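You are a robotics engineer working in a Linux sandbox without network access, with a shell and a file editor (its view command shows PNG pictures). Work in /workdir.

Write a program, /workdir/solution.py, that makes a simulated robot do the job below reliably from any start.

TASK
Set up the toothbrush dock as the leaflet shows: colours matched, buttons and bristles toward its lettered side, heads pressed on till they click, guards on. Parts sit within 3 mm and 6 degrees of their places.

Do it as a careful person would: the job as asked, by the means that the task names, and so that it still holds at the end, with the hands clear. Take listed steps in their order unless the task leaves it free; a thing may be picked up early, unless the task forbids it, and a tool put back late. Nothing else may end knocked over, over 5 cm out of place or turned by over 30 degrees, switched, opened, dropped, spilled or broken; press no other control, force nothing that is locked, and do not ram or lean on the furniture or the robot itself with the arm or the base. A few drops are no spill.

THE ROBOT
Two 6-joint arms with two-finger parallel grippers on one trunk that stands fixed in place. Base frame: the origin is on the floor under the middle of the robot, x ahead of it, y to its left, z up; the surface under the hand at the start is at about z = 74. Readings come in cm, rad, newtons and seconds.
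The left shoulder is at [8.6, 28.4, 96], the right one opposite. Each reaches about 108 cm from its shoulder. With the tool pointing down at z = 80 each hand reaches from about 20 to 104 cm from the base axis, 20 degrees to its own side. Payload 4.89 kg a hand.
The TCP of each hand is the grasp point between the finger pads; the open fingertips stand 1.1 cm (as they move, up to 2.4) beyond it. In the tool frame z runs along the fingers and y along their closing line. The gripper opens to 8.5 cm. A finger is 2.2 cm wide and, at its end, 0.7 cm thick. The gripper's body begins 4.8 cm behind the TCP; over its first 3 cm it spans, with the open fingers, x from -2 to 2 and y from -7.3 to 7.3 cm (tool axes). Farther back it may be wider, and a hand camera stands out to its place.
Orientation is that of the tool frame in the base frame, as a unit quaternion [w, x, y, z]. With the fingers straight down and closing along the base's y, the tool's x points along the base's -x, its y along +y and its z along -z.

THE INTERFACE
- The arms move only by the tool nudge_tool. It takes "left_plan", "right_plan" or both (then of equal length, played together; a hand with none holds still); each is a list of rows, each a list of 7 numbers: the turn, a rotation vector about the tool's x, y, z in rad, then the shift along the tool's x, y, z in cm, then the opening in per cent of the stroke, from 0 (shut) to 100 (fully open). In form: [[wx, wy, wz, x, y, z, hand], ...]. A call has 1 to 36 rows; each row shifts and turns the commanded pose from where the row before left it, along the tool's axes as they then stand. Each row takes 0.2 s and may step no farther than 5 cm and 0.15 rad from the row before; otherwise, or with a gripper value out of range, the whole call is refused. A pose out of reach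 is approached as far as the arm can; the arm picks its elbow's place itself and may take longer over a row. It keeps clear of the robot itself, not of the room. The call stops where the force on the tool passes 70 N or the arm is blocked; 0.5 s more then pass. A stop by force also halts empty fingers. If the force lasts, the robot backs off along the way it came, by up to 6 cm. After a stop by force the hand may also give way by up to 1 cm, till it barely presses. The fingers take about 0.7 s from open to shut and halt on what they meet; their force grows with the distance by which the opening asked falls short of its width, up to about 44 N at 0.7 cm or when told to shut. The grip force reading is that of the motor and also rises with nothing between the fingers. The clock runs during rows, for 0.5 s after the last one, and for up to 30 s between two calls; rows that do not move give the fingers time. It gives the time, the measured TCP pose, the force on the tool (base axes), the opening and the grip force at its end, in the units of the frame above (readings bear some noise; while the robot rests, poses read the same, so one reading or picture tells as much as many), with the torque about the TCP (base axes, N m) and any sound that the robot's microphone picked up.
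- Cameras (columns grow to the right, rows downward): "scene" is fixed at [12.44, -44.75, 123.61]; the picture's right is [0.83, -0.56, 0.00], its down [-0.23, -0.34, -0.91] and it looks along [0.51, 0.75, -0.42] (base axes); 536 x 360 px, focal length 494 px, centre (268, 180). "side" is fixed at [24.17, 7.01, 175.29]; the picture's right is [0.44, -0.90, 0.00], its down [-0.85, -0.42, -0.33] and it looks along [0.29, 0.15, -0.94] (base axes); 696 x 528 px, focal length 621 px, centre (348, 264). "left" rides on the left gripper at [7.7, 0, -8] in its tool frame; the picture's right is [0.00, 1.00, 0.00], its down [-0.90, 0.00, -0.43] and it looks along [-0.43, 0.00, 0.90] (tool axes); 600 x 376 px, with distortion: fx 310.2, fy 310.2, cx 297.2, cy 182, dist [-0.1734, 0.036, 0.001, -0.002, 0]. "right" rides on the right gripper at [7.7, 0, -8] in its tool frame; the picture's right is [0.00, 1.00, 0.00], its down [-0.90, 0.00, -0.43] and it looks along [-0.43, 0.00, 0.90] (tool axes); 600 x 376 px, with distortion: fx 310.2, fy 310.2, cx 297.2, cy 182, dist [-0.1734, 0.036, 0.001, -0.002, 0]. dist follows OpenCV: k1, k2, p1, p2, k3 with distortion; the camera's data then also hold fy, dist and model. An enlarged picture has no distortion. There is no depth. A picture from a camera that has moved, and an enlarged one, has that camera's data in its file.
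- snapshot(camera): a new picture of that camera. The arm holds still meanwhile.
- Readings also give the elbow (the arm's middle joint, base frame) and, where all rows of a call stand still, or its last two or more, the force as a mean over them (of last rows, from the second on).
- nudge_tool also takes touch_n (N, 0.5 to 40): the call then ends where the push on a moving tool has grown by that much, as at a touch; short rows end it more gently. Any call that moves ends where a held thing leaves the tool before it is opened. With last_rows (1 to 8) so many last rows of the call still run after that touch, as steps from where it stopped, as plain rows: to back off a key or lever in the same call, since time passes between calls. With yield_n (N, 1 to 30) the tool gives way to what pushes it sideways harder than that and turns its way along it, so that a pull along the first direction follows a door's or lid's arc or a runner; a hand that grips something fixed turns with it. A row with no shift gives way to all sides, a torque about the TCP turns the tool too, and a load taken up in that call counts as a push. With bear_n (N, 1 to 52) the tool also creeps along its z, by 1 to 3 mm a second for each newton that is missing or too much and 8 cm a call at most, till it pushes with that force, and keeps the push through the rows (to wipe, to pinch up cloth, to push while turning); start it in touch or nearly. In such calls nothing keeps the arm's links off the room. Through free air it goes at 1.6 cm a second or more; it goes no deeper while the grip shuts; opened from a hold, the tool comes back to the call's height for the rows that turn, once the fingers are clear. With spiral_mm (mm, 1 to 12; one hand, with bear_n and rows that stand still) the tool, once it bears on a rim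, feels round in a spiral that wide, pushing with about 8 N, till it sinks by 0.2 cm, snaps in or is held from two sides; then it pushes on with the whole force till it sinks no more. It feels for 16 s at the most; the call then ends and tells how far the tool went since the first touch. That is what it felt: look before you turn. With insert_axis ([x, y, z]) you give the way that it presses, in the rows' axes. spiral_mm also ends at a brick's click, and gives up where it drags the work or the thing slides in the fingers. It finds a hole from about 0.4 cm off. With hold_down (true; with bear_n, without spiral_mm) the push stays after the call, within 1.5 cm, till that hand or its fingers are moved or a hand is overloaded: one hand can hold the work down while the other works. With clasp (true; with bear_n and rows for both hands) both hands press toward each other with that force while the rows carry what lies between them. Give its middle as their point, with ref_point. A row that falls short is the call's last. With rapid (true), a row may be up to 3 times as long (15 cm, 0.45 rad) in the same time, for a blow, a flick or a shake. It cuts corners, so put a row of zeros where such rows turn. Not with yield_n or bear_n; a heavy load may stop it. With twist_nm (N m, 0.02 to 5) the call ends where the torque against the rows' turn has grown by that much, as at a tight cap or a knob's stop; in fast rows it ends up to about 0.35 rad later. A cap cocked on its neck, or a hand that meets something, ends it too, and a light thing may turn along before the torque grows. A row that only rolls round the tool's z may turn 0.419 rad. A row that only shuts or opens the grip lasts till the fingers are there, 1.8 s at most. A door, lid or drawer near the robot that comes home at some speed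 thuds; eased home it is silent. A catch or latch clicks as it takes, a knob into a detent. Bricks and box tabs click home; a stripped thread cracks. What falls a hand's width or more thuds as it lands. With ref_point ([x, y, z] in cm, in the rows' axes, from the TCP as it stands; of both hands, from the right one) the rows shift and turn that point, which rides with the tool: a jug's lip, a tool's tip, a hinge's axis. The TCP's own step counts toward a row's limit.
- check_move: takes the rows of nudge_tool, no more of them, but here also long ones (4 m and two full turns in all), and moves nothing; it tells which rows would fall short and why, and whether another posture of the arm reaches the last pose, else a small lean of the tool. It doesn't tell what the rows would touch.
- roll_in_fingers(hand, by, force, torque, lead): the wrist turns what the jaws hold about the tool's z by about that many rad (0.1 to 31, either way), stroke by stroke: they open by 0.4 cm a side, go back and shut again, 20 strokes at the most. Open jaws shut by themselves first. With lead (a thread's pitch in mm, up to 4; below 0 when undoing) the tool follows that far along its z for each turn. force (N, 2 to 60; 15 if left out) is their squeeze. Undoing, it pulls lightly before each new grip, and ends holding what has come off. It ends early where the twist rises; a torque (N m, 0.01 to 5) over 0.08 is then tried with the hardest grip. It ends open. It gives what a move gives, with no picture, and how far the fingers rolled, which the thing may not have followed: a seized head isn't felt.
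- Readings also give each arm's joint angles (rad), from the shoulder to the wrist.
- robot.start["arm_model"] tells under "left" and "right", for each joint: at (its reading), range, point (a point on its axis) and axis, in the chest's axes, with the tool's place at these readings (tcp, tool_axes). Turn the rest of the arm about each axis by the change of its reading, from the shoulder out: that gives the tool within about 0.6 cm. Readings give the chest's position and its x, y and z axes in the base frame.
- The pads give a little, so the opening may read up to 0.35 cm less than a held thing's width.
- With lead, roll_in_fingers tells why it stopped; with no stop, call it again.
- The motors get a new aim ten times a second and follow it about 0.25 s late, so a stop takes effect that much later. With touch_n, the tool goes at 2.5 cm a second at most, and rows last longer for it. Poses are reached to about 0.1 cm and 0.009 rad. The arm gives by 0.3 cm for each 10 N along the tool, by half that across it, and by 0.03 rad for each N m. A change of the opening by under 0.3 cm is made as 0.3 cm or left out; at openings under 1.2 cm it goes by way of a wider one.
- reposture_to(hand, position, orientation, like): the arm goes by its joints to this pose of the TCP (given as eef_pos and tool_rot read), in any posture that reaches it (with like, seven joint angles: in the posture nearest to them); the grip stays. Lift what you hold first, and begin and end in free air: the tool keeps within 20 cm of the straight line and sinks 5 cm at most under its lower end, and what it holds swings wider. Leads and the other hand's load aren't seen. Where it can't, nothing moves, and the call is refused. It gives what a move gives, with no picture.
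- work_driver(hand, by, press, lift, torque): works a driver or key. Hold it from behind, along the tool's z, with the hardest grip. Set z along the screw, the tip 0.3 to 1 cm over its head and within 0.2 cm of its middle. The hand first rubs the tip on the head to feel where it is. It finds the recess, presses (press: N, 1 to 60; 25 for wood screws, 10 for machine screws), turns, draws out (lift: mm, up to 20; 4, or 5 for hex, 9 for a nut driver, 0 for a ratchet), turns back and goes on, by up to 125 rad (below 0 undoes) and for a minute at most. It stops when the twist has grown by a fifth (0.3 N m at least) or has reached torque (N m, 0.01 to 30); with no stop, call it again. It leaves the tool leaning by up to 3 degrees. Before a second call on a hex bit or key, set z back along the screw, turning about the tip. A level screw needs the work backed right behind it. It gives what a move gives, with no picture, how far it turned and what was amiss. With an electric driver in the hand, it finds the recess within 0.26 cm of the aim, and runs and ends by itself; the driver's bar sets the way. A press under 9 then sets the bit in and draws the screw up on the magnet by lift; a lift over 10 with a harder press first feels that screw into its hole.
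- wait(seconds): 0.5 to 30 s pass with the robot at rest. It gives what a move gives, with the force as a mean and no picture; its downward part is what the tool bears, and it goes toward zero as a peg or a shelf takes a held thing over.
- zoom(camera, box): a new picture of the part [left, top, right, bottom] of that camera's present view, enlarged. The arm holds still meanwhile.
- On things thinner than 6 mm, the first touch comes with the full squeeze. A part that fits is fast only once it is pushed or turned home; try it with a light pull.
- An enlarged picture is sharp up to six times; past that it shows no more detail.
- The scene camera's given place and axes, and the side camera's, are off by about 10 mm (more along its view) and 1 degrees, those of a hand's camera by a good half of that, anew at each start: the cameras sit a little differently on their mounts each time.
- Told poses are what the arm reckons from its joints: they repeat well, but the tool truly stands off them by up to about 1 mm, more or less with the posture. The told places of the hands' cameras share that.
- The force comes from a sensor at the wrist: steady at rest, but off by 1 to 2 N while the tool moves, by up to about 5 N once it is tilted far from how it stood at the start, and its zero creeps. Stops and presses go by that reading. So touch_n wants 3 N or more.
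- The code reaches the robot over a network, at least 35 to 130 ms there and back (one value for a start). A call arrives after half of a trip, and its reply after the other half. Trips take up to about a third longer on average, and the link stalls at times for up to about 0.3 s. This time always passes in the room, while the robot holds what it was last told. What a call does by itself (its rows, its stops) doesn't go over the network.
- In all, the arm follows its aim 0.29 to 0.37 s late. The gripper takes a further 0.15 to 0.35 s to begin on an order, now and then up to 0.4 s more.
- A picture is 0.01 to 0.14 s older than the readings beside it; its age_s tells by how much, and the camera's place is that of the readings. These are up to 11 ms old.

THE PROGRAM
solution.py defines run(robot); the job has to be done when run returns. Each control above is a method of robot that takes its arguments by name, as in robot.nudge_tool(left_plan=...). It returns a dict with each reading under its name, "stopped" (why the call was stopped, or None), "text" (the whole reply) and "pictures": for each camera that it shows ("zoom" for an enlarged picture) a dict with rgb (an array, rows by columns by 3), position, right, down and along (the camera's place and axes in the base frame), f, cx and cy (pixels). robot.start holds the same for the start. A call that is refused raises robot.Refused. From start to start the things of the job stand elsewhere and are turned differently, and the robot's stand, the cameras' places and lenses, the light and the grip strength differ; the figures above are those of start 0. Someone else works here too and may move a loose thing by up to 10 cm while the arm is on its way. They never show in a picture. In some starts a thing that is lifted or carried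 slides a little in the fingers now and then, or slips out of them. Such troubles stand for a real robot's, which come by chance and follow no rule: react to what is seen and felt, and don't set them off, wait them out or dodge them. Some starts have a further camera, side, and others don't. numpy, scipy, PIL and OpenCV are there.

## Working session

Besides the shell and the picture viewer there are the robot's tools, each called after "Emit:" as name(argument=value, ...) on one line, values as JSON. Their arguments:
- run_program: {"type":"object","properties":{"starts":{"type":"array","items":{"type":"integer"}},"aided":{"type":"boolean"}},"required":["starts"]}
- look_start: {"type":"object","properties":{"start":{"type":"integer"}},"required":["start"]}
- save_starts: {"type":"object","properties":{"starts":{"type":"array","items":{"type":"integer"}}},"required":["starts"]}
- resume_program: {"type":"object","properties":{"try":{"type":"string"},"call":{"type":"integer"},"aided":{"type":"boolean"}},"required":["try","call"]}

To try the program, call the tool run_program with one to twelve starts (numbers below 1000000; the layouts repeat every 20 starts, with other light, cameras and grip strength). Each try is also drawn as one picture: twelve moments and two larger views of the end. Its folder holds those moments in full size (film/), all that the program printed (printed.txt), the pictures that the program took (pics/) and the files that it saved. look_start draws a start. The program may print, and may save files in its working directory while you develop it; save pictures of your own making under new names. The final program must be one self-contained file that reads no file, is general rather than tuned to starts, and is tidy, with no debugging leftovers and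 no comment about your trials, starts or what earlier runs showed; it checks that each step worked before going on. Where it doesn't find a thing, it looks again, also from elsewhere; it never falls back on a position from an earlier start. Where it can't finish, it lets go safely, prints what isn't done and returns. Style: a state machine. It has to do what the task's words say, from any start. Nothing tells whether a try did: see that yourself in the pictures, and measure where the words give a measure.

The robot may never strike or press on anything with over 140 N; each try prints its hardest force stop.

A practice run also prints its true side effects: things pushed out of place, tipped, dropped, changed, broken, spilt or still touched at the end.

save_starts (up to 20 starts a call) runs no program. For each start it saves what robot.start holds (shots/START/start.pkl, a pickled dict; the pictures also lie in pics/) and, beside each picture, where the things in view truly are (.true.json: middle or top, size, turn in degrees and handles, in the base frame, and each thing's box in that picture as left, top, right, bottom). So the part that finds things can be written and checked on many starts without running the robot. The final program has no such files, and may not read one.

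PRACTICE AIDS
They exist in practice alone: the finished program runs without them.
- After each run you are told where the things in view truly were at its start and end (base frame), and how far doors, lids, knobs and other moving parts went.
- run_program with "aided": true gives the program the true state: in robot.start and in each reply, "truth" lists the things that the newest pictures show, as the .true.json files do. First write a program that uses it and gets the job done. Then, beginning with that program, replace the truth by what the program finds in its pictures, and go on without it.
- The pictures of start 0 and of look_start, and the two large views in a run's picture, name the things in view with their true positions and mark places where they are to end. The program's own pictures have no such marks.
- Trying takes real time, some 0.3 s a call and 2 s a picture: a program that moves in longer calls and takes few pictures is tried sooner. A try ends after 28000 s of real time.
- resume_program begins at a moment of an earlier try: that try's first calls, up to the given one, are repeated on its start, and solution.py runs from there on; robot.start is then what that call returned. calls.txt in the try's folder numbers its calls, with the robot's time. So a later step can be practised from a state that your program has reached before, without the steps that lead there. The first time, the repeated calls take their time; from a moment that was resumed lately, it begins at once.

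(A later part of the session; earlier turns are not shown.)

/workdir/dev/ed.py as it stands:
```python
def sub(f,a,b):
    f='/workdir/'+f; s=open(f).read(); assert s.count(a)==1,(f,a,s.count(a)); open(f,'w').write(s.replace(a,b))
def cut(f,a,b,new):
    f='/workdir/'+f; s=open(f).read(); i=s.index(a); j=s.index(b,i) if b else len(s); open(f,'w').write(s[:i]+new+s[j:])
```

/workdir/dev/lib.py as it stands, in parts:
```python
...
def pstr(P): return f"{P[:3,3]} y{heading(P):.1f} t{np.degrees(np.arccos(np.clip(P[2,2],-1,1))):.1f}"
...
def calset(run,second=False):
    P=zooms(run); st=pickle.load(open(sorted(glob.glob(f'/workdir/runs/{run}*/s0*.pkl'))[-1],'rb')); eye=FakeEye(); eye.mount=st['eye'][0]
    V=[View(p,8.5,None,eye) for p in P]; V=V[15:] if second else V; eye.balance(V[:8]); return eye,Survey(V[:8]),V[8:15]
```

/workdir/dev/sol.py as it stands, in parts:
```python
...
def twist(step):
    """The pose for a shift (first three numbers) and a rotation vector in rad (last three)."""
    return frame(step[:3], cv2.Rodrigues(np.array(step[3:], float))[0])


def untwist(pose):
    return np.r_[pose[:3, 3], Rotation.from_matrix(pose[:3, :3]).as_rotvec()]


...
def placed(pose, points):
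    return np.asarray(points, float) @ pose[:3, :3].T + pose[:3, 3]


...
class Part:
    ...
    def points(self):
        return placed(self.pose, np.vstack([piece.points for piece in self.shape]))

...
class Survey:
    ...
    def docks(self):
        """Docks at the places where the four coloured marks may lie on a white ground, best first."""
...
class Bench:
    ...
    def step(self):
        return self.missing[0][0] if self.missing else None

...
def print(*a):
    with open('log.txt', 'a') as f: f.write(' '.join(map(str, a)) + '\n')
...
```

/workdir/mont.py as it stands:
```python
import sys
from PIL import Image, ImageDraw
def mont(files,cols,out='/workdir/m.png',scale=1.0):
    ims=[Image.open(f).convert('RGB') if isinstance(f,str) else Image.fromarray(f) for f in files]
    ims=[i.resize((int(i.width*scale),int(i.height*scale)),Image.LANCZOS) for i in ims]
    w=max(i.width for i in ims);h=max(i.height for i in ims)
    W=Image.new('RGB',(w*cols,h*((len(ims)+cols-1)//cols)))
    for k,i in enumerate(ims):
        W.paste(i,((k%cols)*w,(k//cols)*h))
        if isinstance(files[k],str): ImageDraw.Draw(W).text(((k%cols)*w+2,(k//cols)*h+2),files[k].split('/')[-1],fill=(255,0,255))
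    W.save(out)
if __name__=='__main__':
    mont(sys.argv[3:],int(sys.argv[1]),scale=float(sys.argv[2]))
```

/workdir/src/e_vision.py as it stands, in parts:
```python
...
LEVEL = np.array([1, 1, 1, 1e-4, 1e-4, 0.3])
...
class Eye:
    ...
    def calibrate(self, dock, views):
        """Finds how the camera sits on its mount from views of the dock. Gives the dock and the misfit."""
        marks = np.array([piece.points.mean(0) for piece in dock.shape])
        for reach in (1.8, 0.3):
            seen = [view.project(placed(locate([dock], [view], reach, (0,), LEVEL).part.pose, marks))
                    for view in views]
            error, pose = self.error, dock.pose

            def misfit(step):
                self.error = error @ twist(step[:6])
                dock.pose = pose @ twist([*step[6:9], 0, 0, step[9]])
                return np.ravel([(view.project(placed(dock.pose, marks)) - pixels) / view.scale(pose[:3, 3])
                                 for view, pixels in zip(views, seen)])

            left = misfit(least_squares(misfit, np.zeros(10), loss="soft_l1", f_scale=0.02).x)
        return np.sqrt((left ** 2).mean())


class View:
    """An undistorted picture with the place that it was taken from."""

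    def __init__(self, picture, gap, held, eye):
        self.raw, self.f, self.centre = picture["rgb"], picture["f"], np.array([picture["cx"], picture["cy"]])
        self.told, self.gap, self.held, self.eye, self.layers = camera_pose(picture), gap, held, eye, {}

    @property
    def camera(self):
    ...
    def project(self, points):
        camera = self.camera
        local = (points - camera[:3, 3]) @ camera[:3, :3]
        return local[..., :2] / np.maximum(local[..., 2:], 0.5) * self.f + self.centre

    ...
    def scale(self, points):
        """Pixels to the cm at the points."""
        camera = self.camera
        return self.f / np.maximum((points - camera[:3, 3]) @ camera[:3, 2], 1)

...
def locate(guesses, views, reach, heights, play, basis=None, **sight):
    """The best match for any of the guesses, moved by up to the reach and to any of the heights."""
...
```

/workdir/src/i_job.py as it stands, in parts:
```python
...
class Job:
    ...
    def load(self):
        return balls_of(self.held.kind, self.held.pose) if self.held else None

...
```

```bash
cd /workdir; cat src/h*
```

```text
# --------------------------------------------------------------------------------------- bench

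# The turns about its own axis that leave a part the same.
SYMMETRY = {"handle": 360, "ring": 15, "head": 360, "guard": 180}


def sort_of(kind, socket):
    """The kind and colour of the part that belongs at a socket."""
    return kind, socket if kind in COLOURED else None


def apart(one, other):
    """The level distance between two parts."""
    return norm((one.middle - other.middle)[:2])


def sits(part, seat, shifted, angle):
    """Whether a part lies within this distance and angle of its seat."""
    error = inv(seat.pose) @ part.pose
    turned = 0 if part.kind == "ring" else heading(error)
    if part.kind == "guard":
        turned = wrapped(2 * turned) / 2
    return norm(part.middle - seat.middle) < shifted and abs(turned) < angle and error[2, 2] > np.cos(np.radians(angle))


class Bench:
    """What is known of the table and of the things on it."""

    def __init__(self):
        self.dock, self.table, self.cabinet = None, TABLE, 74.0
        self.done, self.tried = set(), set()  # places (kind, socket) that are filled, or perhaps filled
        self.loose = {}  # the parts that are found, with the views of them
        self.held = None  # the part in the fingers, with its pose in the tool frame
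        self.guesses = defaultdict(list)  # for each kind and colour, (score, part) where it is yet to be looked for
        self.stands, self.failed = [], []  # holders and pegs; tool poses at which a grasp went wrong
        self.bare, self.leaflet = None, None

    @property
    def floor(self):
        return self.table + TRAY

    @property
    def missing(self):
        return [place for place in product(STEPS, COLOURS) if place not in self.done]

    @property
    def step(self):
        return self.missing[0][0] if self.missing else None

    @property
    def wanted(self):
        """How many parts of each kind and colour have yet to be found."""
        needed = Counter(sort_of(*place) for place in self.missing)
        return needed - Counter((part.kind, part.colour) for part in [*self.loose, self.held] if part)

    @property
    def fitted(self):
        return [self.seat(*place) for place in sorted(self.done)]

    @property
    def dock_body(self):
        return Part("dock body", None, self.dock.pose)

    def seat(self, kind, socket):
        pose = self.dock.pose @ frame(SOCKETS[socket] - SOCKET_DEPTH * UP) @ SEATS[kind]
        return Part(*sort_of(kind, socket), pose)

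    def settle(self, place):
        self.tried.discard(place)
        self.done.add(place)

    def doubt(self, places):
        self.tried |= places
        self.done -= places

    def chart(self, survey):
        """Takes from a survey where the parts may be and where the table is bare."""
        top, self.leaflet = survey.ground(self.dock_body)
        for part in self.loose:
            self.guess(part)
        self.loose, known = {}, [self.dock_body, *self.fitted]
        deck = (abs((GRID - self.dock.pose[:2, 3]) @ self.dock.pose[:2, :2]) < np.max(DOCK_SIZE, 1)[:2]).all(2)
        deck &= away_from(placed(self.dock.pose, list(SOCKETS.values())), SOCKET_MARK + 0.5)
        for (kind, colour), count in self.wanted.items():
            free = cv2.erode(top, disc(1 / CELL))
            if kind not in COLOURED:
                free *= away_from([part.pose[:3, 3] for part in known + self.stands
                                   if part.kind in ("handle", "holder")], 4)
            found = survey.parts(kind, colour, known, self.table, free)
            if kind not in STANDS:
                found += survey.parts(kind, colour, self.fitted, self.table + DOCK_HEIGHT, deck)
            for score, part in found:
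                self.guess(part, score)
            known += [part for _, part in self.guesses[kind, colour][:count]]
        self.bare = survey.bare(top, self.table, known)

    def guess(self, part, score=1.0):
        """Notes a place to look for a part at, unless a better guess lies there."""
        guesses = self.guesses[part.kind, part.colour]
        near = [entry for entry in guesses if apart(part, entry[1]) < 2 and part.lying == entry[1].lying]
        if all(score >= other for other, _ in near):
            guesses[:] = sorted([entry for entry in guesses if entry not in near] + [(score, part)],
                                key=lambda entry: -entry[0])[:16]

    def add(self, part, views):
        """Takes note of a loose part, unless it is known already."""
        if all(norm(part.middle - other.middle) > 1.2 for other in self.loose):
            self.loose[part] = views
            if part.kind in STANDS and part.upright and abs(part.floor - self.floor) < 0.3:
                stand = Part(STANDS[part.kind], None, frame(part.pose[:3, 3]))
                self.stands = [other for other in self.stands if apart(stand, other) > 2] + [stand]
        if not self.wanted[part.kind, part.colour]:
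            self.guesses[part.kind, part.colour].clear()
            self.tried = {place for place in self.tried if sort_of(*place) != (part.kind, part.colour)}

    def neighbours(self, part):
        """The known things that may hide a part."""
        things = [*self.fitted, *self.loose]
        return [self.dock_body] + [other for other in things + self.stands if apart(part, other) < 20
                                   and (other.kind != part.kind or apart(part, other) > 1.2)]

    def space(self, *spared):
        """All that is in the hand's way, but for what stands at the places of the spared parts."""
        guessed = [part for key, count in self.wanted.items() for _, part in self.guesses[key][:count]]
        unchecked = [self.seat(*place) for place in self.tried]
        balls = [self.leaflet, *[balls_of(thing.kind, thing.pose) for thing in [self.dock, *self.stands]]]
        for parts, doubt in (([*self.fitted, *unchecked, *self.loose], 0), (guessed, 1)):
            balls += [balls_of(part.kind, part.pose) + (0, 0, 0, doubt) for part in parts
                      if all(apart(part, other) > 1.2 for other in spared)]
        return Space(np.vstack(balls), self.table, self.cabinet)

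    def roughness(self, part):
        """A function that tells how likely a rim or the like is at places round a loose part."""
        views = self.loose[part]
        layers = [np.where(free_pixels(view, [part]), view.clutter(part.middle), 0.1).astype(np.float32)
                  for view in views]

        def rough(places):
            points = np.c_[places, np.full(len(places), part.floor + 0.6)][None]
            return np.min([sample(layer, view.project(points))[0] for view, layer in zip(views, layers)], 0)

        return rough

    def socket_goals(self, part):
        """The places in the dock that a part may take. It has to stand upright before it goes there."""
        sockets = [socket for kind, socket in self.missing if part.pose[2, 2] > 0.9
                   and sort_of(kind, socket) == (part.kind, part.colour) and (kind, socket) not in self.tried]
        return [Goal(0, part.at(self.seat(part.kind, socket).pose @ turn("z", angle)), socket)
                for socket in sockets for angle in range(0, 360, SYMMETRY[part.kind])]

    def rest_goals(self, part):
        """Places on the bare table to put a part down on, upright if it can be, for a better grasp."""
        places, bare = GRID[::12, ::12].reshape(-1, 2), self.bare[::12, ::12].ravel()
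        space = self.space(part)
        room = (norm(places[:, None] - space.balls[:, :2], axis=2) - space.balls[:, 3]).min(1)
        costs = (3 * ramp(bare, 7, 2.5) + 4 * ramp(room, 14, 3) + abs(norm(places - SHOULDER[:2], axis=1) - 62) / 8
                 + norm(places - part.middle[:2], axis=1) / 25)
        spots = [n for n in np.argsort(costs) if bare[n] > 2.5 and room[n] > 3][:16]
        attitudes = [(0, turn("z", heading(self.dock.pose)))]
        if part.pose[2, 2] < -0.7:
            attitudes += [(10, turn(axis, angle)) for axis in "xy" for angle in (90, -90)]
        attitudes.append((25 - 20 * part.pose[2, 2], frame(rotation=part.pose[:3, :3])))
        goals = []
        for n, (cost, attitude), angle in product(spots, attitudes, range(-180, 180, 30)):
            rest = part.at(turn("z", angle) @ attitude)
            fall = 0.7 if part.kind == "ring" else 0.3 * rest.lying  # the fingertips may reach past it
            rest.pose = frame([*places[n] - rest.middle[:2], self.table + fall - rest.floor]) @ rest.pose
            ends = sample(self.bare, (balls_of(rest.kind, rest.pose)[None, :, 1::-1] - GRID[0, 0, ::-1]) / CELL)
            later = min(righting(rest, space), 30) + 10 * ramp(ends.min(), 2.5, 0) if rest.lying else 0
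            goals.append(Goal(20 + cost + later + costs[n] + abs(angle) / 120, rest, None))
        return goals

    def best_goal(self, goals, held, gap, taken=(), limit=np.inf):
        """The cheapest of the goals for a part that lies thus in the tool frame; None if all cost over the limit."""
        if not goals:
            return None
        tools = np.array([goal.part.pose for goal in goals]) @ inv(held.pose)
        least, best, spaces = strain(tools) + [goal.cost for goal in goals], None, {}
        for n in np.argsort(least):
            cost, part, socket = goals[n]
            if least[n] >= limit:
                break
            if socket and tools[n, 2, 0] > 0.25:
                continue  # the camera would not see past the held part
            if socket not in spaces:
                spaces[socket] = self.space(*taken, *([part] if socket else []))
            cost += awkwardness(tools[n:n + 1], gap, spaces[socket], HOVER + 1)[0]
            if cost < limit:
                best, limit = Goal(cost, part, socket), cost
        return best

    def best_grasp(self):
        """The cheapest way to bring a loose part nearer to its place, or None."""
        options = {part: grasps(part, self.space(part), self.roughness(part), self.failed) for part in self.loose}
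        for find_goals in (self.socket_goals, self.rest_goals):
            best, limit = None, np.inf
            for part, ways in options.items():
                goals = find_goals(part) if ways else []
                for grasp in ways:
                    held = part.at(inv(grasp.tool) @ part.pose)
                    goal = self.best_goal(goals, held, grasp.gap, [part], limit - grasp.cost)
                    if goal:
                        limit = grasp.cost + goal.cost
                        best = grasp._replace(cost=limit)
            if best:
                return best
        return None
```

```bash
cd /workdir; cat src/i*
```

```text
# ----------------------------------------------------------------------------------------- job

SURVEY_HEIGHT = 108
SURVEY_PLACES = ((47, -5), (47, 15), (47, 35), (47, 55), (63, 55), (63, 35), (63, 15), (63, -5))
SURVEY_CHANGES = ((0, 0, 180), (-3, 10, 140), (-3, -8, 220))  # shift and bearing, from survey to survey
CALIBRATION_VIEWS = ((180, 30), (90, 55), (90, 5), (-90, 5), (-90, 55), (180, 55), (30, 30))
DOCK_TOP = block((-5, 5), (-14, 14), (0, 0))
# A part that touches no higher than this above its seat has found its way on.
ENTERED = {"handle": 1.2, "ring": 0.45, "head": 1.65, "guard": 0.7}
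MOST_TROUBLES, MOST_PICKS = 18, 44


def around(points, margin):
    return block(*np.c_[points.min(0) - margin, points.max(0) + margin])


def unseen_side(part, views):
    """Bearings from which a part has yet to be seen to know which way it faces; or None."""
    if part.lying:
        sides, within = [part.pose[:3, 2], -part.pose[:3, 2]], 40
    else:
        sides, within = [part.pose[:3, 0]] if part.kind == "handle" else [], 45
    seen = np.array([unit((view.camera[:3, 3] - part.middle)[:2]) for view in views])
    for side in sides:
        if (seen @ unit(side[:2])).max() < np.cos(np.radians(within)):
            return [np.degrees(np.arctan2(side[1], side[0])) + angle for angle in range(-30, 31, 15)]
    return None


class Job:
    """The state machine. Each state does one thing, checks it and gives the next state."""

    def __init__(self, robot):
        self.robot, self.arm, self.bench = robot, Arm(robot), Bench()
        self.eye = Eye(robot, self.arm)
        self.calibrated, self.overview, self.counts = False, None, Counter()
        self.grasp, self.goal, self.faults = None, None, []

    def run(self):
        state = self.start
        while state:
            try:
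                state = state()
            except (Trouble, self.robot.Refused) as trouble:
                print(f"{state.__name__}: {trouble}")
                self.counts["troubles"] += 1
                endings = {self.give_up: self.let_down, self.let_down: self.finish, self.finish: None}
                state = endings.get(state, self.recover)

    # Moving and looking

    @property
    def held(self):
        return self.bench.held

    @property
    def load(self):
        return balls_of(self.held.kind, self.held.pose) if self.held else None

    def go(self, goal, *spared, **caution):
        """Goes to a pose over the top of things; the caution applies to the last stretch."""
        tool, bench = self.arm.aim, self.bench
        below = tool[2, 3] - self.held.at(tool @ self.held.pose).floor if self.held else 0
        safe = bench.table + (25 if bench.step in ("head", "guard") else 21) + max(below, 2.4)
        stops = route(tool, goal, self.arm.gap, bench.space(*spared), safe, self.load)
        if not stops:
            raise Trouble("there is no clear way")
        for goals, options in ((stops[:-1], {}), (stops[-1:], caution)) if caution else ((stops, {}),):
            self.arm.move(*goals, step=3 if self.held else 4, **options)

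    def look_from(self, points, look, bearings):
        """The view of some points from the best of the bearings, with its bearing; or None."""
        options = viewpoints((points.min(0) + points.max(0)) / 2, look, bearings, self.eye.mount, self.arm.gap,
                             self.bench.space(), self.load)
        if not options:
            return None
        self.go(options[0][2])
        return self.eye.picture(points, self.held), options[0][1]

    def look_twice(self, points, look, bearing=None):
        """Two views of some points from different sides; the first from about the bearing, if it can be."""
        if bearing is None:
            bearing = SURVEY_CHANGES[(self.counts["surveys"] - 1) % len(SURVEY_CHANGES)][2]
        first = (self.look_from(points, look, bearing + np.r_[-40:41:20])
                 or self.look_from(points, look, bearing + np.r_[60:301:20]))
        if not first:
            return []
        view, bearing = first
        second = (self.look_from(points, look, bearing + np.r_[60:121:20, -120:-59:20])
                  or self.look_from(points, look, bearing + np.r_[30, -30, 150, -150]))
        return [view, second[0]] if second else [view]

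    def inspect(self, guess, reach, heights, bearing=None):
        """Looks closely for a part about the guess. Gives the part and the views of it, or None."""
        look, margin = Look(21, (35, 25, 45, 55)), 2.3
        if guess.kind in STANDS and guess.lying:
            look, margin = Look(28, (30, 20, 40), 17), 3.0
        elif guess.kind == "handle":
            look, margin = Look(27, (45, 38, 55)), 1.2
        points = around(guess.points, margin)
        views, others = self.look_twice(points, look, bearing), self.bench.neighbours(guess)
        for _ in range(4):
            match = views and recognise(guess, views, reach, heights, others)
            if not match or not match.sure:
                return None
            part = match.part
            if part.colour and colour_seen(part, views, others) != part.colour:
                return None
            bearings = unseen_side(part, views)
            seen = bearings and self.look_from(points, look._replace(slants=(50, 40)), bearings)
            if not seen:
                break
            views.append(seen[0])
        return part, views

    def measure_held(self, view, points, trusted):
        """Finds how the part lies in the fingers. Gives whether it does, and whether it seemed to have moved.

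        What lies behind the part can pass for its edge, so a change has to show against a second background.
        """
        view.held = None
        match, moved = in_fingers(self.held, self.grasp.height, [view], trusted)
        doubted = not trusted and (moved or match.edges < 0.5)
        if doubted:
            start = self.arm.aim
            self.arm.move(shift(z=5) @ start, step=1.5)
            second = self.eye.picture(points + 5 * UP)
            second.told = view.told
            self.arm.move(start, step=1.5, touch_n=8)
            match, moved = in_fingers(self.held, self.grasp.height, [view, second])
        view.held = self.held.at(inv(view.tool) @ match.part.pose)
        if moved and match.good:
            self.bench.held = view.held
        return match.good, doubted

    def measure_seat(self, view):
        """Finds the seat for the held part from what it is to go on."""
        kind, socket = self.held.kind, self.goal.socket
        base = self.bench.dock if kind == "handle" else self.bench.seat("head" if kind == "guard" else "handle", socket)
        others = [part for part in self.bench.fitted if apart(part, self.goal.part) > 1]
        if kind == "head":
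            base.kind = "ringed handle"
        play = SLIDING * (1, 1, 1, 1, 1, 1e-3 if kind in ("ring", "head") else 0.02)
        above = self.goal.part.floor - (3 if kind in ("ring", "head") else 5.3)
        match = locate([base], [view], 0.7, (0,), play, others=others, above=above)
        if not match.good:
            raise Trouble(f"the {base} is not where it was")
        return match.part.pose @ inv(base.pose) @ self.goal.part.pose

    def line_up(self, aside):
        """Brings the held part right over its seat. Gives the tool's height once it is seated, or None."""
        trusted = False
        for _ in range(4):
            base = self.goal.part.pose[:3, 3] + [(0, 0, -1.5), (0, 0, 2.4)]
            points = np.vstack([around(placed(self.arm.pose, self.held.points), 0.8), around(base, 1.8)])
            view = self.eye.picture(points, self.held)
            found, doubted = self.measure_held(view, points, trusted)
            if not found:
                return None
            trusted, pose = trusted or doubted, view.tool @ view.held.pose
            seat = self.measure_seat(view)
            wanted = frame(HOVER * UP + aside * unit(view.tool[:3, 0] * (1, 1, 0))) @ seat
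            error = untwist(inv(wanted) @ pose)
            if norm(error[:2]) < 0.07 and norm(error[3:]) < 0.025:
                break
            self.arm.move(wanted @ inv(pose) @ self.arm.aim, step=1, touch_n=8)
        return (seat @ inv(view.held.pose))[2, 3]

    def examine(self, place):
        """Looks at a place in the dock and notes it as done if its part sits there. Gives what was found."""
        seat = self.bench.seat(*place)
        tall = seat.kind == "handle"
        found = self.inspect(seat, 0.6, (0, 0.7, 1.4, 2.1), heading(seat.pose) if tall else None)
        if found and sits(found[0], seat, 0.27, min((2 if tall else 3.5) + self.counts[place], 5.5)):
            self.bench.settle(place)
        return found

    def touch_down(self):
        """Lowers the held part till it touches. Gives how high above the table that seems to be."""
        def height():
            return self.held.at(self.arm.pose @ self.held.pose).floor - self.bench.table

        self.arm.lower(height() + 2.5)
        return height()

    def dock_at(self, guess):
        """The dock as two closer views show it about the guess, or None."""
        views = self.look_twice(placed(guess.pose, DOCK_TOP), Look(36, (25, 15, 35)))
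        level = shift(z=self.bench.table + DOCK_HEIGHT - guess.pose[2, 3]) @ guess.pose
        guesses = [guess.at(level @ turn("z", angle)) for angle in range(-10, 11, 2)]
        fitted = [self.bench.seat(*place) for place in self.bench.done | self.bench.tried]
        fitted = [part.at(level @ inv(self.bench.dock.pose) @ part.pose) for part in fitted]
        for reach in (1.2, 3.5) if views else ():
            match = locate(guesses, views, reach, (0,), SLIDING, others=fitted)
            if match.edges > 0.63:
                return match.part
        return None

    def let_go(self):
        """Opens the fingers and draws them up clear of the part."""
        part = self.held.at(self.arm.pose @ self.held.pose)
        self.arm.grip(self.grasp.gap)
        self.bench.held = None
        rise = max(part.points[:, 2].max() + 4 - self.arm.aim[2, 3], 4)
        self.arm.move(shift(z=rise) @ self.arm.aim, step=1.2)
        return part

    # States

    def start(self):
        self.arm.park_other()
        return self.survey

    def survey(self):
        """Looks over the whole table, each time from other places."""
        dx, dy, bearing = SURVEY_CHANGES[self.counts["surveys"] % len(SURVEY_CHANGES)]
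        self.counts["surveys"] += 1
        self.arm.withdraw(SURVEY_HEIGHT, self.bench.cabinet)
        views = []
        for x, y in SURVEY_PLACES:
            self.arm.move(shift(x + dx, y + dy, SURVEY_HEIGHT) @ turn("z", bearing) @ DOWN, step=4)
            views.append(self.eye.picture(held=self.held))
        self.overview = Survey(views)
        return self.find_dock if self.calibrated else self.calibrate

    def calibrate(self):
        """Looks at the dock from all round, to learn its place and how the camera sits on the hand."""
        bench = self.bench
        self.eye.balance(self.overview.views)
        bench.dock = next(iter(self.overview.docks()), None)
        if not bench.dock:
            raise Trouble("the dock is not in sight")
        bench.chart(self.overview)
        looks = [self.look_from(placed(bench.dock.pose, DOCK_TOP), Look(27, (slant,)), bearing + np.r_[0, -20, 20])
                 for bearing, slant in CALIBRATION_VIEWS]
        views = [seen[0] for seen in looks if seen]
        bench.guesses.clear()
        if len(views) < 4 or self.eye.calibrate(bench.dock, views) > 0.05:
            self.eye.error = np.eye(4)
            raise Trouble("the views of the dock do not agree")
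        self.calibrated = True
        bench.table, bench.cabinet = bench.dock.pose[2, 3] - DOCK_HEIGHT, bench.dock.pose[0, 3] + 21
        bench.chart(self.overview)
        return self.take_stock

    def find_dock(self):
        """Finds the dock where it was last seen, or else where the survey suggests."""
        dock = next(filter(None, map(self.dock_at, [self.bench.dock, *self.overview.docks()])), None)
        if not dock:
            raise Trouble("the dock is not found")
        self.bench.dock = dock
        self.bench.chart(self.overview)
        return self.carry if self.held else self.check

    def measure_dock(self):
        dock = self.dock_at(self.bench.dock)
        if not dock:
            raise Trouble("the dock is not where it was")
        self.bench.dock = dock
        return self.check

    def take_stock(self):
        """Looks closely at the places where the parts for the present step may be."""
        bench = self.bench
        if not bench.step:
            return self.review
        for key in [key for key in bench.wanted if key[0] == bench.step]:
            guesses = bench.guesses[key]
            while guesses and bench.wanted[key]:
                found = self.inspect(guesses[0][1], 1.3, (-0.3, 0, 0.3))
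                del guesses[0]
                if found:
                    bench.add(*found)
        if not bench.loose:
            raise Trouble(f"no {bench.step} is found")
        return self.choose

    def choose(self):
        self.counts["picks"] += 1
        if self.counts["picks"] > MOST_PICKS:
            return self.give_up
        self.grasp = self.bench.best_grasp()
        if not self.grasp:
            raise Trouble(f"no {self.bench.step} can be reached")
        return self.approach

    def approach(self):
        """Comes over the chosen part and makes sure that it is still there."""
        _, part, tool, gap, rise, _ = self.grasp
        self.bench.failed.append(tool)  # till the part is held
        self.arm.grip(gap)
        self.go(shift(z=rise) @ tool, part, touch_n=8)
        view = self.eye.picture(around(part.points, 1.5))
        above = part.floor + 2.5 if part.kind == "handle" and part.upright else -np.inf
        play = SLIDING * (1, 1, 1, 1, 1, 1e-3 if part.kind == "ring" else 0.05)
        match = locate([part], [view], 0.5, (0,), play, others=self.bench.neighbours(part), above=above)
        if not match.good:
            del self.bench.loose[part]
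            raise Trouble(f"the {part} is not where it was")
        tool = frame(match.part.middle - part.middle) @ tool
        part.pose = match.part.pose
        self.arm.move(shift(z=rise) @ tool @ inv(view.tool) @ self.arm.aim, step=1)
        return self.pick

    def pick(self):
        _, part, tool, gap, rise, height = self.grasp
        if self.arm.lower(rise, step=0.5) and self.arm.pose[2, 3] > tool[2, 3] + 0.3:
            self.arm.move(shift(z=rise) @ self.arm.aim, step=1)
            return self.choose
        self.arm.grip(0)
        held = squared(part.at(inv(self.eye.picture().tool) @ part.pose), height)
        if abs(self.arm.gap - np.ptp(held.section(height)[:, 1])) > 0.35:
            self.arm.grip(gap)
            raise Trouble(f"the fingers did not close on the {part}")
        self.bench.held, self.goal = held, None
        del self.bench.loose[part], self.bench.failed[-1]
        self.arm.move(shift(z=3) @ self.arm.aim, step=0.5)
        self.arm.move(shift(z=rise - 3) @ self.arm.aim, step=1.5)
        self.counts["misses"] = 0
        return self.carry

    def carry(self):
        """Takes the held part over its place, or else over a bare spot where it can be grasped anew."""
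        bench, held, (_, part, tool, gap, _, _) = self.bench, self.held, self.grasp
        self.goal = self.counts["misses"] < 2 and bench.best_goal(bench.socket_goals(part), held, gap)
        self.goal = self.goal or bench.best_goal(bench.rest_goals(held.at(tool @ held.pose)), held, gap)
        if not self.goal:
            raise Trouble(f"there is no place for the {held}")
        self.go(shift(z=HOVER) @ self.goal.part.pose @ inv(held.pose), touch_n=8)
        return self.insert if self.goal.socket else self.put_down

    def insert(self):
        """Lowers the part onto its seat, by sight and then by touch; tries a little aside if it does not enter."""
        kind = self.held.kind
        for aside in (0, 0, 0.15, -0.15, 0.3, -0.3):
            seated, start = self.line_up(aside), self.arm.aim
            if seated is None:
                break
            touched = self.arm.lower(self.arm.pose[2, 3] - seated + 1.5, touch=8 if kind == "head" else 4)
            if touched and self.arm.pose[2, 3] - seated < ENTERED[kind]:
                return self.press if kind == "head" else self.release
            self.arm.move(start, step=1)
        self.counts["misses"] += 2
        return self.carry

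    def press(self):
        """Presses a head on till it clicks."""
        if self.arm.press(55):
            self.bench.settle(("head", self.goal.socket))
            self.let_go()
            return self.take_stock
        self.counts["misses"] += 1
        self.arm.move(shift(z=HOVER) @ self.arm.aim, step=0.5)
        return self.carry

    def release(self):
        place = self.held.kind, self.goal.socket
        self.bench.tried.add(place)
        self.counts[place] += 1
        self.let_go()
        self.examine(place)
        return self.take_stock if place in self.bench.done else self.measure_dock

    def put_down(self):
        """Sets the part on the table, to be grasped anew; if something is in the way there, tries elsewhere."""
        start = self.arm.aim
        if self.touch_down() > 1.4 and self.counts["misses"] < 4:
            self.counts["misses"] = max(self.counts["misses"], 2) + 1
            self.bench.bare *= away_from([self.goal.part.middle], 6)
            self.arm.move(start, step=1)
            return self.carry
        part = self.let_go()
        self.bench.guess(part.at(shift(z=self.bench.table - part.floor) @ part.pose))
        return self.take_stock

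    def check(self):
        """Looks at the parts whose place in the dock is in doubt; those that sit badly count as loose again."""
        for place in sorted(self.bench.tried):
            found = self.examine(place)
            if found and place not in self.bench.done:
                self.bench.tried.discard(place)
                self.bench.add(*found)
        return self.take_stock

    def review(self):
        """Looks over the finished brushes, since work on one part may have moved another."""
        bench, self.faults = self.bench, []
        self.counts["reviews"] += 1
        for socket in COLOURS:
            seats = [bench.seat(kind, socket) for kind in STEPS]
            upper = placed(seats[0].pose, block((-1.5, 1.5), (-1.5, 1.5), (7.5, 22.7)))
            views = self.look_twice(upper, Look(26, (50, 42, 58)), heading(bench.dock.pose))
            for seat in seats if views else []:
                others = [part for part in bench.fitted if part.kind != seat.kind or apart(part, seat) > 1]
                play = LEVEL * (1, 1, 1, 1, 1, 1e-3 if seat.kind in ("ring", "head") else 1)
                match = locate([seat], views, 0.4, (0,), play, others=others, above=bench.dock.pose[2, 3])
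                if match.edges < 0.3 or not sits(match.part, seat, 0.3, 6):
                    self.faults.append((seat.kind, socket))
        if self.counts["reviews"] == 1 and any(kind == "guard" for kind, _ in self.faults):
            bench.doubt({place for place in self.faults if place[0] == "guard"})
            return self.check
        return self.finish

    def recover(self):
        """Takes note of what the hand still holds, and begins again with a look round."""
        bench, self.arm.aim = self.bench, self.arm.pose
        if self.held:
            self.arm.grip(0)
        if self.held and self.arm.gap < 0.3:
            doubtful = {place for place in bench.done if place[0] == self.held.kind != "head"}
            if self.goal and self.goal.socket:
                doubtful.add((self.held.kind, self.goal.socket))
            bench.doubt(doubtful)
            bench.held = None
        if not self.held and self.arm.opening == 0:
            self.arm.grip(3)
        return self.survey if self.counts["troubles"] < MOST_TROUBLES else self.give_up

    def give_up(self):
        """Takes whatever the hand holds over a bare spot."""
        if self.held:
            bench, part = self.bench, self.held.at(self.arm.pose @ self.held.pose)
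            self.arm.withdraw(SURVEY_HEIGHT, bench.cabinet)
            goal = bench.best_goal(bench.rest_goals(part), self.held, self.grasp.gap)
            if goal:
                self.go(shift(z=HOVER) @ goal.part.pose @ inv(self.held.pose), touch_n=8)
        return self.let_down

    def let_down(self):
        if self.held:
            self.touch_down()
            self.let_go()
        return self.finish

    def finish(self):
        """Tells what is not done and takes the hand clear."""
        for kind, socket in sorted({*self.bench.missing, *self.faults}):
            print(f"Not done: the {kind} at the {socket} socket is not in its place.")
        self.arm.withdraw(SURVEY_HEIGHT + 4, self.bench.cabinet)
        return None


def run(robot):
    Job(robot).run()
```

```bash
cd /workdir; ls runs | tail -25; cat dev/s.py; cat dev/debug.py | head -90; ls runs/022_start32 | head -30; cat runs/022_start32/printed.txt | cut -c1-220 | head -40
```

```text
018_start17
018_start4
018_start5
019_start1
019_start2
019_start3
019_start6
020_start10
020_start11
020_start12
020_start7
020_start8
020_start9
021_start14
021_start15
021_start3
021_start6
022_start20
022_start21
022_start22
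022_start32
022_start36
022_start37
022_start38
022_start39
import sys,glob,re
# short summary of runs: s.py 015 [pattern]
for r in sorted(glob.glob(f'/workdir/runs/{sys.argv[1]}*')):
    L=open((glob.glob(r+'/log.txt') or [r+'/printed.txt'])[0]).read().split('\n'); st=[l for l in L if l.startswith('[')]
    cnt=lambda n:sum(l.endswith('] '+n) for l in st)
    print('==',r.split('/')[-1],st[-1] if st else '','picks',cnt('pick'),'surveys',cnt('survey'),'lineups',sum('seated tool' in l for l in L))
    n=0
    for i,l in enumerate(L):
        if l and not l.startswith(('[',' ')) or 'BAD' in l and ('recognise' not in l or float(re.search(r' e(\S+)',l)[1])>.45) or l.endswith(('put_down','give_up')) or ('stop ' in l and 'as much as' not in l and 'left the tool' not in l) or l.startswith('  File'):
            n+=1
            if n<15: print('  ',i,re.sub(r'\s+',' ',l)[:120])


# ---- development hooks
import pickle, time, os, traceback
np.set_printoptions(precision=2, suppress=True, linewidth=200)
_LOG = []
def print(*a):
    with open('log.txt', 'a') as f: f.write(' '.join(map(str, a)) + '\n')
DBG = dict(n=0, calls=0, job=None)
def _draw(view, parts, text, **kw):
    im = np.clip(view.raw * view.eye.gains * 230, 0, 255).astype('u1').copy()
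    for p in parts:
        for u in view.project(outline(p, view, .1, **kw).points):
            cv2.circle(im, (int(u[0] * 8), int(u[1] * 8)), 6, (255, 0, 0) if p.colour != 'orange' else (0, 0, 255), -1, cv2.LINE_AA, 3)
    cv2.putText(im, text, (4, 18), 0, .55, (255, 0, 255), 2); return im
def _pose(P):
    return f"{P[:3,3]} y{heading(P):.1f} t{np.degrees(np.arccos(np.clip(P[2,2],-1,1))):.1f}"
def _pack(v): return (dict(rgb=v.raw,f=v.f,cx=v.centre[0],cy=v.centre[1],position=v.told[:3,3],right=v.told[:3,0],down=v.told[:3,1],along=v.told[:3,2]),v.gap,None if v.held is None else (v.held.kind,v.held.colour,v.held.pose))
def _truth(p):
    T = [t for t in DBG.get('truth', []) if p.kind in t['name'].split()[-1]]
    if not T: return ''
    c = p.middle - (0, 0, 1.8) * np.array(p.kind == 'dock'); t = min(T, key=lambda t: norm(np.array(t['centre']) - c))
    return f" | T{np.array(t['centre'])-c} y{t['yaw']-90:.0f} t{t['tilt']}"
def _note(tag, guess, views, m, extra, **kw):
    DBG['n'] += 1; n = DBG['n']; e = DBG['job'].eye
    print(f"   #{n} {tag} {m.part} {_pose(m.part.pose)} d{(m.part.middle-guess.middle)} e{m.edges:.2f} ev{m.evidence:.0f}{'' if (m.sure if tag == 'recognise' else m.good) else ' BAD'}{_truth(m.part)}")
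    cv2.imwrite(f"f{n:03d}.jpg", np.hstack([_draw(v, [m.part], f"{n} {tag}", **kw) for v in views])[:, :, ::-1])
    pickle.dump(dict(tag=tag, guess=(guess.kind, guess.colour, guess.pose), pose=m.part.pose, views=[_pack(v) for v in views], eye=(e.mount, e.error, e.gains),
                     others=[(p.kind, p.colour, p.pose) for p in kw.get('others', ())], extra=extra), open(f"f{n:03d}.pkl", 'wb'))
_locate, _recognise = locate, recognise
def locate(guesses, views, reach, heights, play, basis=None, **o):
    import sys
    m = _locate(guesses, views, reach, heights, play, basis, **o); who = sys._getframe(1).f_code.co_name
    if who in ('approach', 'measure_seat', 'dock_at', 'review'):
        _note(who, guesses[0], views, m, (reach, heights, play, basis, o.get('above')), **o)
    return m
def recognise(guess, views, reach, heights, others):
    m = _recognise(guess, views, reach, heights, others); _note('recognise', guess, views, m, (reach, heights), others=others); return m
class Counted:
    def __init__(s, r): s.r = r; s.start = r.start; s.Refused = r.Refused
    def __getattr__(s, k):
        def f(**kw):
            DBG['calls'] += 1; r = getattr(s.r, k)(**kw)
            if 'truth' in r and r.get('pictures'): DBG['truth'] = r['truth']
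            if r.get('heard'): print('   heard', r['heard'], r['left_eef_pos'], r['left_force'])
            if r['stopped']: print('   stop', r['stopped'][:75], r['left_eef_pos'], r['left_force'])
            return r
        return f
def _save(job, name):
    b = job.bench; P = lambda p: p and (p.kind, p.colour, p.pose)
    pickle.dump(dict(state=name, done=b.done, tried=b.tried, dock=P(b.dock), table=b.table, stands=[P(s) for s in b.stands], eye=(job.eye.mount, job.eye.error, job.eye.gains, job.eye.pictures, job.eye.lens),
                     aim=job.arm.aim, opening=job.arm.opening, held=P(job.held), calibrated=job.calibrated), open(f"s{DBG['calls']:04d}.pkl", 'wb'))
def _wrap(name):
    f = getattr(Job, name)
    def g(self):
        print(f"[{DBG['calls']} t{self.arm.reply['time_s']:.0f} cpu{time.process_time():.0f}] {name}")
        if name in ('take_stock', 'recover'): _save(self, name)
        r = f(self)
        if name == 'choose' and self.grasp: q = self.grasp; print(f"   {q.part} cost {q.cost:.1f} gap {q.gap:.1f} tool {_pose(q.tool@DOWN)} rel {(inv(q.tool)@q.part.pose)[:3,3]}")
        if name == 'pick' and self.held: print(f"   gap {self.arm.gap} held {_pose(DOWN@self.held.pose)}")
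        if name == 'carry' and self.goal: print(f"   to {self.goal.socket} {_pose(self.goal.part.pose)} cost {self.goal.cost:.1f}")
        if name == 'calibrate': print('   ', untwist(self.eye.error), _pose(self.bench.dock.pose))
        if name == 'survey':
            e = self.eye; pickle.dump(([_pack(v) for v in self.overview.views], (e.mount, e.error, e.gains), self.bench.done), open(f"survey{self.counts['surveys']}.pkl", 'wb'))
        return r
    g.__name__ = name; setattr(Job, name, g)
for _n in 'start survey find_dock calibrate measure_dock take_stock choose approach pick carry insert press release put_down check review recover give_up let_down finish'.split(): _wrap(_n)
_in = in_fingers
def in_fingers(held, height, views, trusted=False):
    m, slid = _in(held, height, views, trusted); view = views[0]
    _note('SLID' if slid else 'held', held.at(view.tool @ held.pose), views, m, held.pose)
    print('       in tool', _pose(DOWN @ inv(view.tool) @ m.part.pose)); return m, slid
_lu = Job.line_up
def _line(self, aside):
    r = _lu(self, aside); print('   seated tool', r); return r
Job.line_up = _line
def run(robot):
    job = DBG['job'] = Job(Counted(robot))
    if 'HOOK' in globals(): HOOK(job)
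    job.run()
calls.txt
f001.jpg
f001.pkl
f002.jpg
f002.pkl
f003.jpg
f003.pkl
f004.jpg
f004.pkl
f005.jpg
f005.pkl
f006.jpg
f006.pkl
f007.jpg
f007.pkl
f008.jpg
f008.pkl
f009.jpg
f009.pkl
f010.jpg
f010.pkl
f011.jpg
f011.pkl
f012.jpg
f012.pkl
f013.jpg
f013.pkl
f014.jpg
f014.pkl
f015.jpg
```

```bash
cd /workdir; cat > dev/t20.py <<'E'
exec(open('/workdir/dev/lib.py').read())
def cal2(self, dock, views, log):
    marks = np.array([piece.points.mean(0) for piece in dock.shape])
    for reach, heights, play in ((1.8, (-0.8, 0, 0.8), LEVEL), (0.8, (-0.4,0,0.4), LEVEL), (0.3, (0,), LEVEL), (0.3, (0,), LEVEL)):
        ms = [locate([dock], [view], reach, heights, play) for view in views]
        seen = [(view, view.project(placed(m.part.pose, marks))) for view, m in zip(views, ms) if m.edges > 0.72]
        error, pose = self.error, dock.pose
        def misfit(step):
            self.error = error @ twist(step[:6])
            dock.pose = pose @ twist([*step[6:9], 0, 0, step[9]])
            return np.r_[np.ravel([(view.project(placed(dock.pose, marks)) - pixels) / view.scale(pose[:3, 3])
                             for view, pixels in seen]), untwist(self.error)*np.r_[[.01]*3,[.5]*3]]
        left = misfit(least_squares(misfit, np.zeros(10), loss="soft_l1", f_scale=0.02).x)[:-6]
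        log.append(f"{np.round([m.edges for m in ms],2)} rms {np.sqrt((left**2).mean()):.3f} {untwist(self.error)} z {dock.pose[2,3]:.2f}")
    return np.sqrt((left ** 2).mean())
for run in sys.argv[1:]:
  for r in sorted(glob.glob(f'/workdir/runs/{run}*')):
    r=r.split('/')[-1]
    eye,s,V=calset(r+'' if not r.endswith(('start3','start1','start2')) else r+'/../'+r+'/.'); d=s.docks()[0]; d0=d.pose.copy()
    t=time.time(); rms=eye.calibrate(d,V); print(r,'old',f'{rms:.3f}',untwist(eye.error),pstr(d.pose),f'{time.time()-t:.1f}s')
    eye.error=np.eye(4); d.pose=d0; log=[]; t=time.time(); cal2(eye,d,V,log)
    for l in log: print('     ',l)
    print('     ',f'{time.time()-t:.1f}s')
E
python3 dev/t20.py 022 2>&1 | cut -c1-170
```

```text
022_start20 old 0.022 [ 0.284  0.293  0.741  0.     0.001 -0.003] [53.07  22.294 77.553] y-93.4 t0.0 0.9s
      [0.96 0.96 0.95 0.95 0.96 0.96 0.97] rms 0.026 [ 0.218  0.307  0.712 -0.     0.003 -0.005] z 77.59
      [0.96 0.97 0.96 0.94 0.96 0.96 0.97] rms 0.023 [ 0.193  0.323  0.698  0.     0.004 -0.006] z 77.61
      [0.96 0.97 0.96 0.94 0.97 0.96 0.97] rms 0.022 [ 0.187  0.323  0.694  0.     0.004 -0.006] z 77.62
      [0.96 0.97 0.96 0.94 0.97 0.96 0.97] rms 0.022 [ 0.192  0.323  0.698  0.     0.004 -0.006] z 77.61
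      0.8s
022_start21 old 0.036 [ 0.121 -0.279  0.852 -0.003  0.01  -0.005] [54.158 23.992 77.437] y90.7 t0.0 0.7s
      [0.96 0.95 0.94 0.95 0.97 0.96 0.96] rms 0.020 [ 0.33  -0.14   0.848  0.001  0.003 -0.003] z 77.51
      [0.96 0.95 0.94 0.94 0.97 0.96 0.96] rms 0.017 [ 0.311 -0.063  0.783  0.003  0.003 -0.003] z 77.56
      [0.96 0.95 0.94 0.94 0.97 0.96 0.96] rms 0.016 [ 0.313 -0.062  0.778  0.003  0.003 -0.003] z 77.57
      [0.96 0.95 0.94 0.94 0.97 0.96 0.96] rms 0.017 [ 0.335 -0.061  0.777  0.003  0.002 -0.003] z 77.57
      0.8s
022_start22 old 0.017 [ 0.098 -0.121  0.338  0.013  0.007  0.009] [68.042 19.521 77.566] y48.1 t0.0 0.8s
      [0.96 0.97 0.95 0.96 0.96 0.97 0.97] rms 0.023 [ 0.18  -0.111  0.282  0.013  0.003  0.01 ] z 77.60
      [0.96 0.97 0.95 0.96 0.97 0.97 0.97] rms 0.016 [ 0.126 -0.109  0.327  0.013  0.005  0.008] z 77.59
      [0.96 0.97 0.95 0.96 0.97 0.97 0.97] rms 0.016 [ 0.126 -0.118  0.338  0.012  0.005  0.008] z 77.58
      [0.96 0.97 0.95 0.96 0.97 0.97 0.97] rms 0.016 [ 0.125 -0.117  0.336  0.012  0.005  0.008] z 77.59
      0.8s
022_start32 old 0.065 [-0.893 -0.643  0.86  -0.012  0.035 -0.002] [60.678 13.893 77.471] y-92.8 t0.0 0.9s
      [0.96 0.95 0.95 0.94 0.96 0.97 0.97] rms 0.026 [-0.056 -0.04   0.909  0.012  0.004  0.002] z 77.47
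      [0.97 0.97 0.95 0.95 0.96 0.96 0.96] rms 0.021 [ 0.175  0.055  0.821  0.012 -0.006  0.004] z 77.59
      [0.96 0.97 0.95 0.95 0.97 0.96 0.97] rms 0.023 [ 0.193  0.09   0.847  0.013 -0.006  0.006] z 77.58
      [0.96 0.97 0.95 0.95 0.97 0.96 0.97] rms 0.023 [ 0.215  0.091  0.831  0.013 -0.007  0.006] z 77.60
      1.0s
022_start36 old 0.015 [-0.576 -0.2   -0.18  -0.003 -0.006  0.002] [65.517 18.912 77.574] y37.2 t0.0 0.7s
      [0.91 0.96 0.95 0.96 0.96 0.9  0.96] rms 0.016 [-0.601 -0.219 -0.161 -0.003 -0.005  0.002] z 77.57
      [0.94 0.96 0.95 0.96 0.96 0.96 0.96] rms 0.015 [-0.577 -0.2   -0.182 -0.003 -0.006  0.002] z 77.57
      [0.94 0.96 0.95 0.96 0.96 0.96 0.96] rms 0.015 [-0.58  -0.202 -0.181 -0.003 -0.005  0.002] z 77.57
      [0.94 0.96 0.95 0.96 0.96 0.96 0.96] rms 0.015 [-0.575 -0.198 -0.185 -0.003 -0.006  0.002] z 77.58
      0.8s
022_start37 old 0.021 [ 0.068  0.014  0.339 -0.021 -0.006  0.005] [57.543 20.105 77.602] y-66.5 t0.0 0.7s
      [0.96 0.96 0.95 0.96 0.95 0.88 0.96] rms 0.030 [-0.155  0.114  0.209 -0.018  0.002  0.006] z 77.67
      [0.97 0.96 0.94 0.96 0.96 0.97 0.96] rms 0.022 [ 0.062  0.006  0.35  -0.02  -0.006  0.005] z 77.59
      [0.97 0.95 0.95 0.96 0.97 0.97 0.97] rms 0.014 [ 0.073  0.012  0.381 -0.02  -0.005  0.006] z 77.57
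      [0.97 0.95 0.95 0.96 0.97 0.97 0.97] rms 0.015 [ 0.071  0.015  0.382 -0.02  -0.005  0.006] z 77.57
      0.8s
022_start38 old 0.013 [-0.003  0.052  0.172  0.001  0.006  0.013] [52.684  9.94  77.565] y-58.6 t0.0 0.8s
      [0.95 0.97 0.96 0.97 0.98 0.91 0.97] rms 0.028 [0.081 0.049 0.087 0.    0.003 0.015] z 77.61
      [0.96 0.96 0.96 0.97 0.97 0.97 0.97] rms 0.013 [-0.004  0.05   0.175  0.001  0.006  0.013] z 77.56
      [0.96 0.96 0.96 0.97 0.97 0.97 0.97] rms 0.012 [-0.024  0.052  0.168  0.     0.007  0.013] z 77.58
      [0.96 0.96 0.96 0.97 0.97 0.97 0.97] rms 0.012 [-0.032  0.049  0.169  0.     0.007  0.013] z 77.58
      0.8s
022_start39 old 0.022 [-0.368  0.316  0.687  0.012 -0.001 -0.   ] [66.319 20.291 77.389] y-82.5 t0.0 0.7s
      [0.96 0.93 0.94 0.95 0.94 0.97 0.97] rms 0.036 [-0.214  0.314  0.633  0.012 -0.006  0.003] z 77.42
      [0.97 0.96 0.95 0.96 0.96 0.97 0.97] rms 0.020 [-0.179  0.488  0.596  0.016 -0.007  0.004] z 77.50
      [0.96 0.96 0.95 0.96 0.96 0.96 0.97] rms 0.015 [-0.118  0.539  0.549  0.017 -0.009  0.005] z 77.56
      [0.96 0.96 0.95 0.96 0.96 0.96 0.97] rms 0.017 [-0.129  0.523  0.575  0.017 -0.009  0.006] z 77.54
      0.8s
```

```bash
cd /workdir; cat dev/ed.py; cat > /tmp/e1.py <<'E'
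exec(open('/workdir/dev/ed.py').read())
cut('src/e_vision.py','        for reach in (1.8, 0.3):\n','class View:','''        for reach, heights in ((1.8, (-0.8, 0, 0.8)), (0.8, (-0.4, 0, 0.4)), *[(0.3, (0,))] * 3):
            matches = [locate([dock], [view], reach, heights, LEVEL) for view in views]
            seen = [(view, view.project(placed(match.part.pose, marks)))
                    for view, match in zip(views, matches) if match.edges > 0.72]
            if len(seen) < 4:
                return np.inf
            error, pose = self.error, dock.pose

            def misfit(step):
                self.error = error @ twist(step[:6])
                dock.pose = pose @ twist([*step[6:9], 0, 0, step[9]])
                return np.ravel([(view.project(placed(dock.pose, marks)) - pixels) / view.scale(pose[:3, 3])
                                 for view, pixels in seen])

            left = misfit(least_squares(misfit, np.zeros(10), loss="soft_l1", f_scale=0.02).x)
        return np.sqrt((left ** 2).mean())


''')
sub('src/e_vision.py','Gives the dock and the misfit."""','Gives the misfit that is left."""')
sub('src/i_job.py','if len(views) < 4 or self.eye.calibrate(bench.dock, views) > 0.05:','if self.eye.calibrate(bench.dock, views) > 0.035:')
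E
python3 /tmp/e1.py; sed -n 88,112p src/e_vision.py; ls shots | head -30; python3 - <<'E'
import json,glob,numpy as np
for s in range(20):
    T=[]
    for f in glob.glob(f'/workdir/shots/{s}/**/*.true.json',recursive=True):
        d=json.load(open(f)); T+= d if isinstance(d,list) else d.get('things',[])
    if s==0: print({t['name'] for t in T}); print(T[0])
    c=np.array([t['centre'] for t in T if 'centre' in t and t['name'].split()[-1] in ('handle','ring','head','guard','dock')])
    if len(c): print(s,c.min(0)[:2],c.max(0)[:2])
E
```

```text
def sub(f,a,b):
    f='/workdir/'+f; s=open(f).read(); assert s.count(a)==1,(f,a,s.count(a)); open(f,'w').write(s.replace(a,b))
def cut(f,a,b,new):
    f='/workdir/'+f; s=open(f).read(); i=s.index(a); j=s.index(b,i) if b else len(s); open(f,'w').write(s[:i]+new+s[j:])
            if len(seen) < 4:
                return np.inf
            error, pose = self.error, dock.pose

            def misfit(step):
                self.error = error @ twist(step[:6])
                dock.pose = pose @ twist([*step[6:9], 0, 0, step[9]])
                return np.ravel([(view.project(placed(dock.pose, marks)) - pixels) / view.scale(pose[:3, 3])
                                 for view, pixels in seen])

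            left = misfit(least_squares(misfit, np.zeros(10), loss="soft_l1", f_scale=0.02).x)
        return np.sqrt((left ** 2).mean())


class View:
    """An undistorted picture with the place that it was taken from."""

    def __init__(self, picture, gap, held, eye):
        self.raw, self.f, self.centre = picture["rgb"], picture["f"], np.array([picture["cx"], picture["cy"]])
        self.told, self.gap, self.held, self.eye, self.layers = camera_pose(picture), gap, held, eye, {}

    @property
    def camera(self):
        return self.told @ self.eye.error

0
1
10
11
12
13
14
15
16
17
18
19
2
3
4
5
6
7
8
9
{'blue toothbrush handle', 'brush head', 'bristle guard', 'purple toothbrush handle', 'green toothbrush handle', 'green marker ring', 'orange toothbrush handle', 'purple marker ring', 'orange marker ring', 'blue marker ring', 'toothbrush dock'}
{'name': 'toothbrush dock', 'centre': [53.1, 22.4, 75.8], 'size': [25.0, 9.0, 3.6], 'yaw': -3.0, 'tilt': 0, 'foot_top_z': [74.0, 77.6], 'box': [281, 199, 401, 352]}
0 [46.8 -7.1] [64.8 71.8]
1 [ 50.1 -24.9] [64.2 60.9]
2 [ 55.4 -18.5] [75.6 57.1]
3 [ 50.4 -12.2] [62.5 55.9]
4 [ 60. -16.] [80.6 67.6]
5 [ 60.6 -29. ] [72.7 46.4]
6 [ 44.5 -19.3] [60.5 67.1]
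7 [ 59.2 -23.7] [79.3 62.5]
8 [ 47.2 -24.8] [67.8 50.9]
9 [ 59.5 -19.5] [76.3 55.9]
10 [ 52.4 -14.8] [67.6 61. ]
11 [ 54.  -23.8] [75.5 54. ]
12 [ 49.4 -19.6] [70.5 60.7]
13 [ 51.9 -10.8] [69.1 72.9]
14 [ 45.1 -25. ] [57.8 57.8]
15 [ 51.7 -22.9] [70.1 60.4]
16 [ 47.6 -18.5] [68.5 55.9]
17 [ 53.8 -18.2] [70.  58.4]
18 [ 45.1 -27.5] [57.8 53. ]
19 [54.3 -7. ] [70.6 67.8]
```

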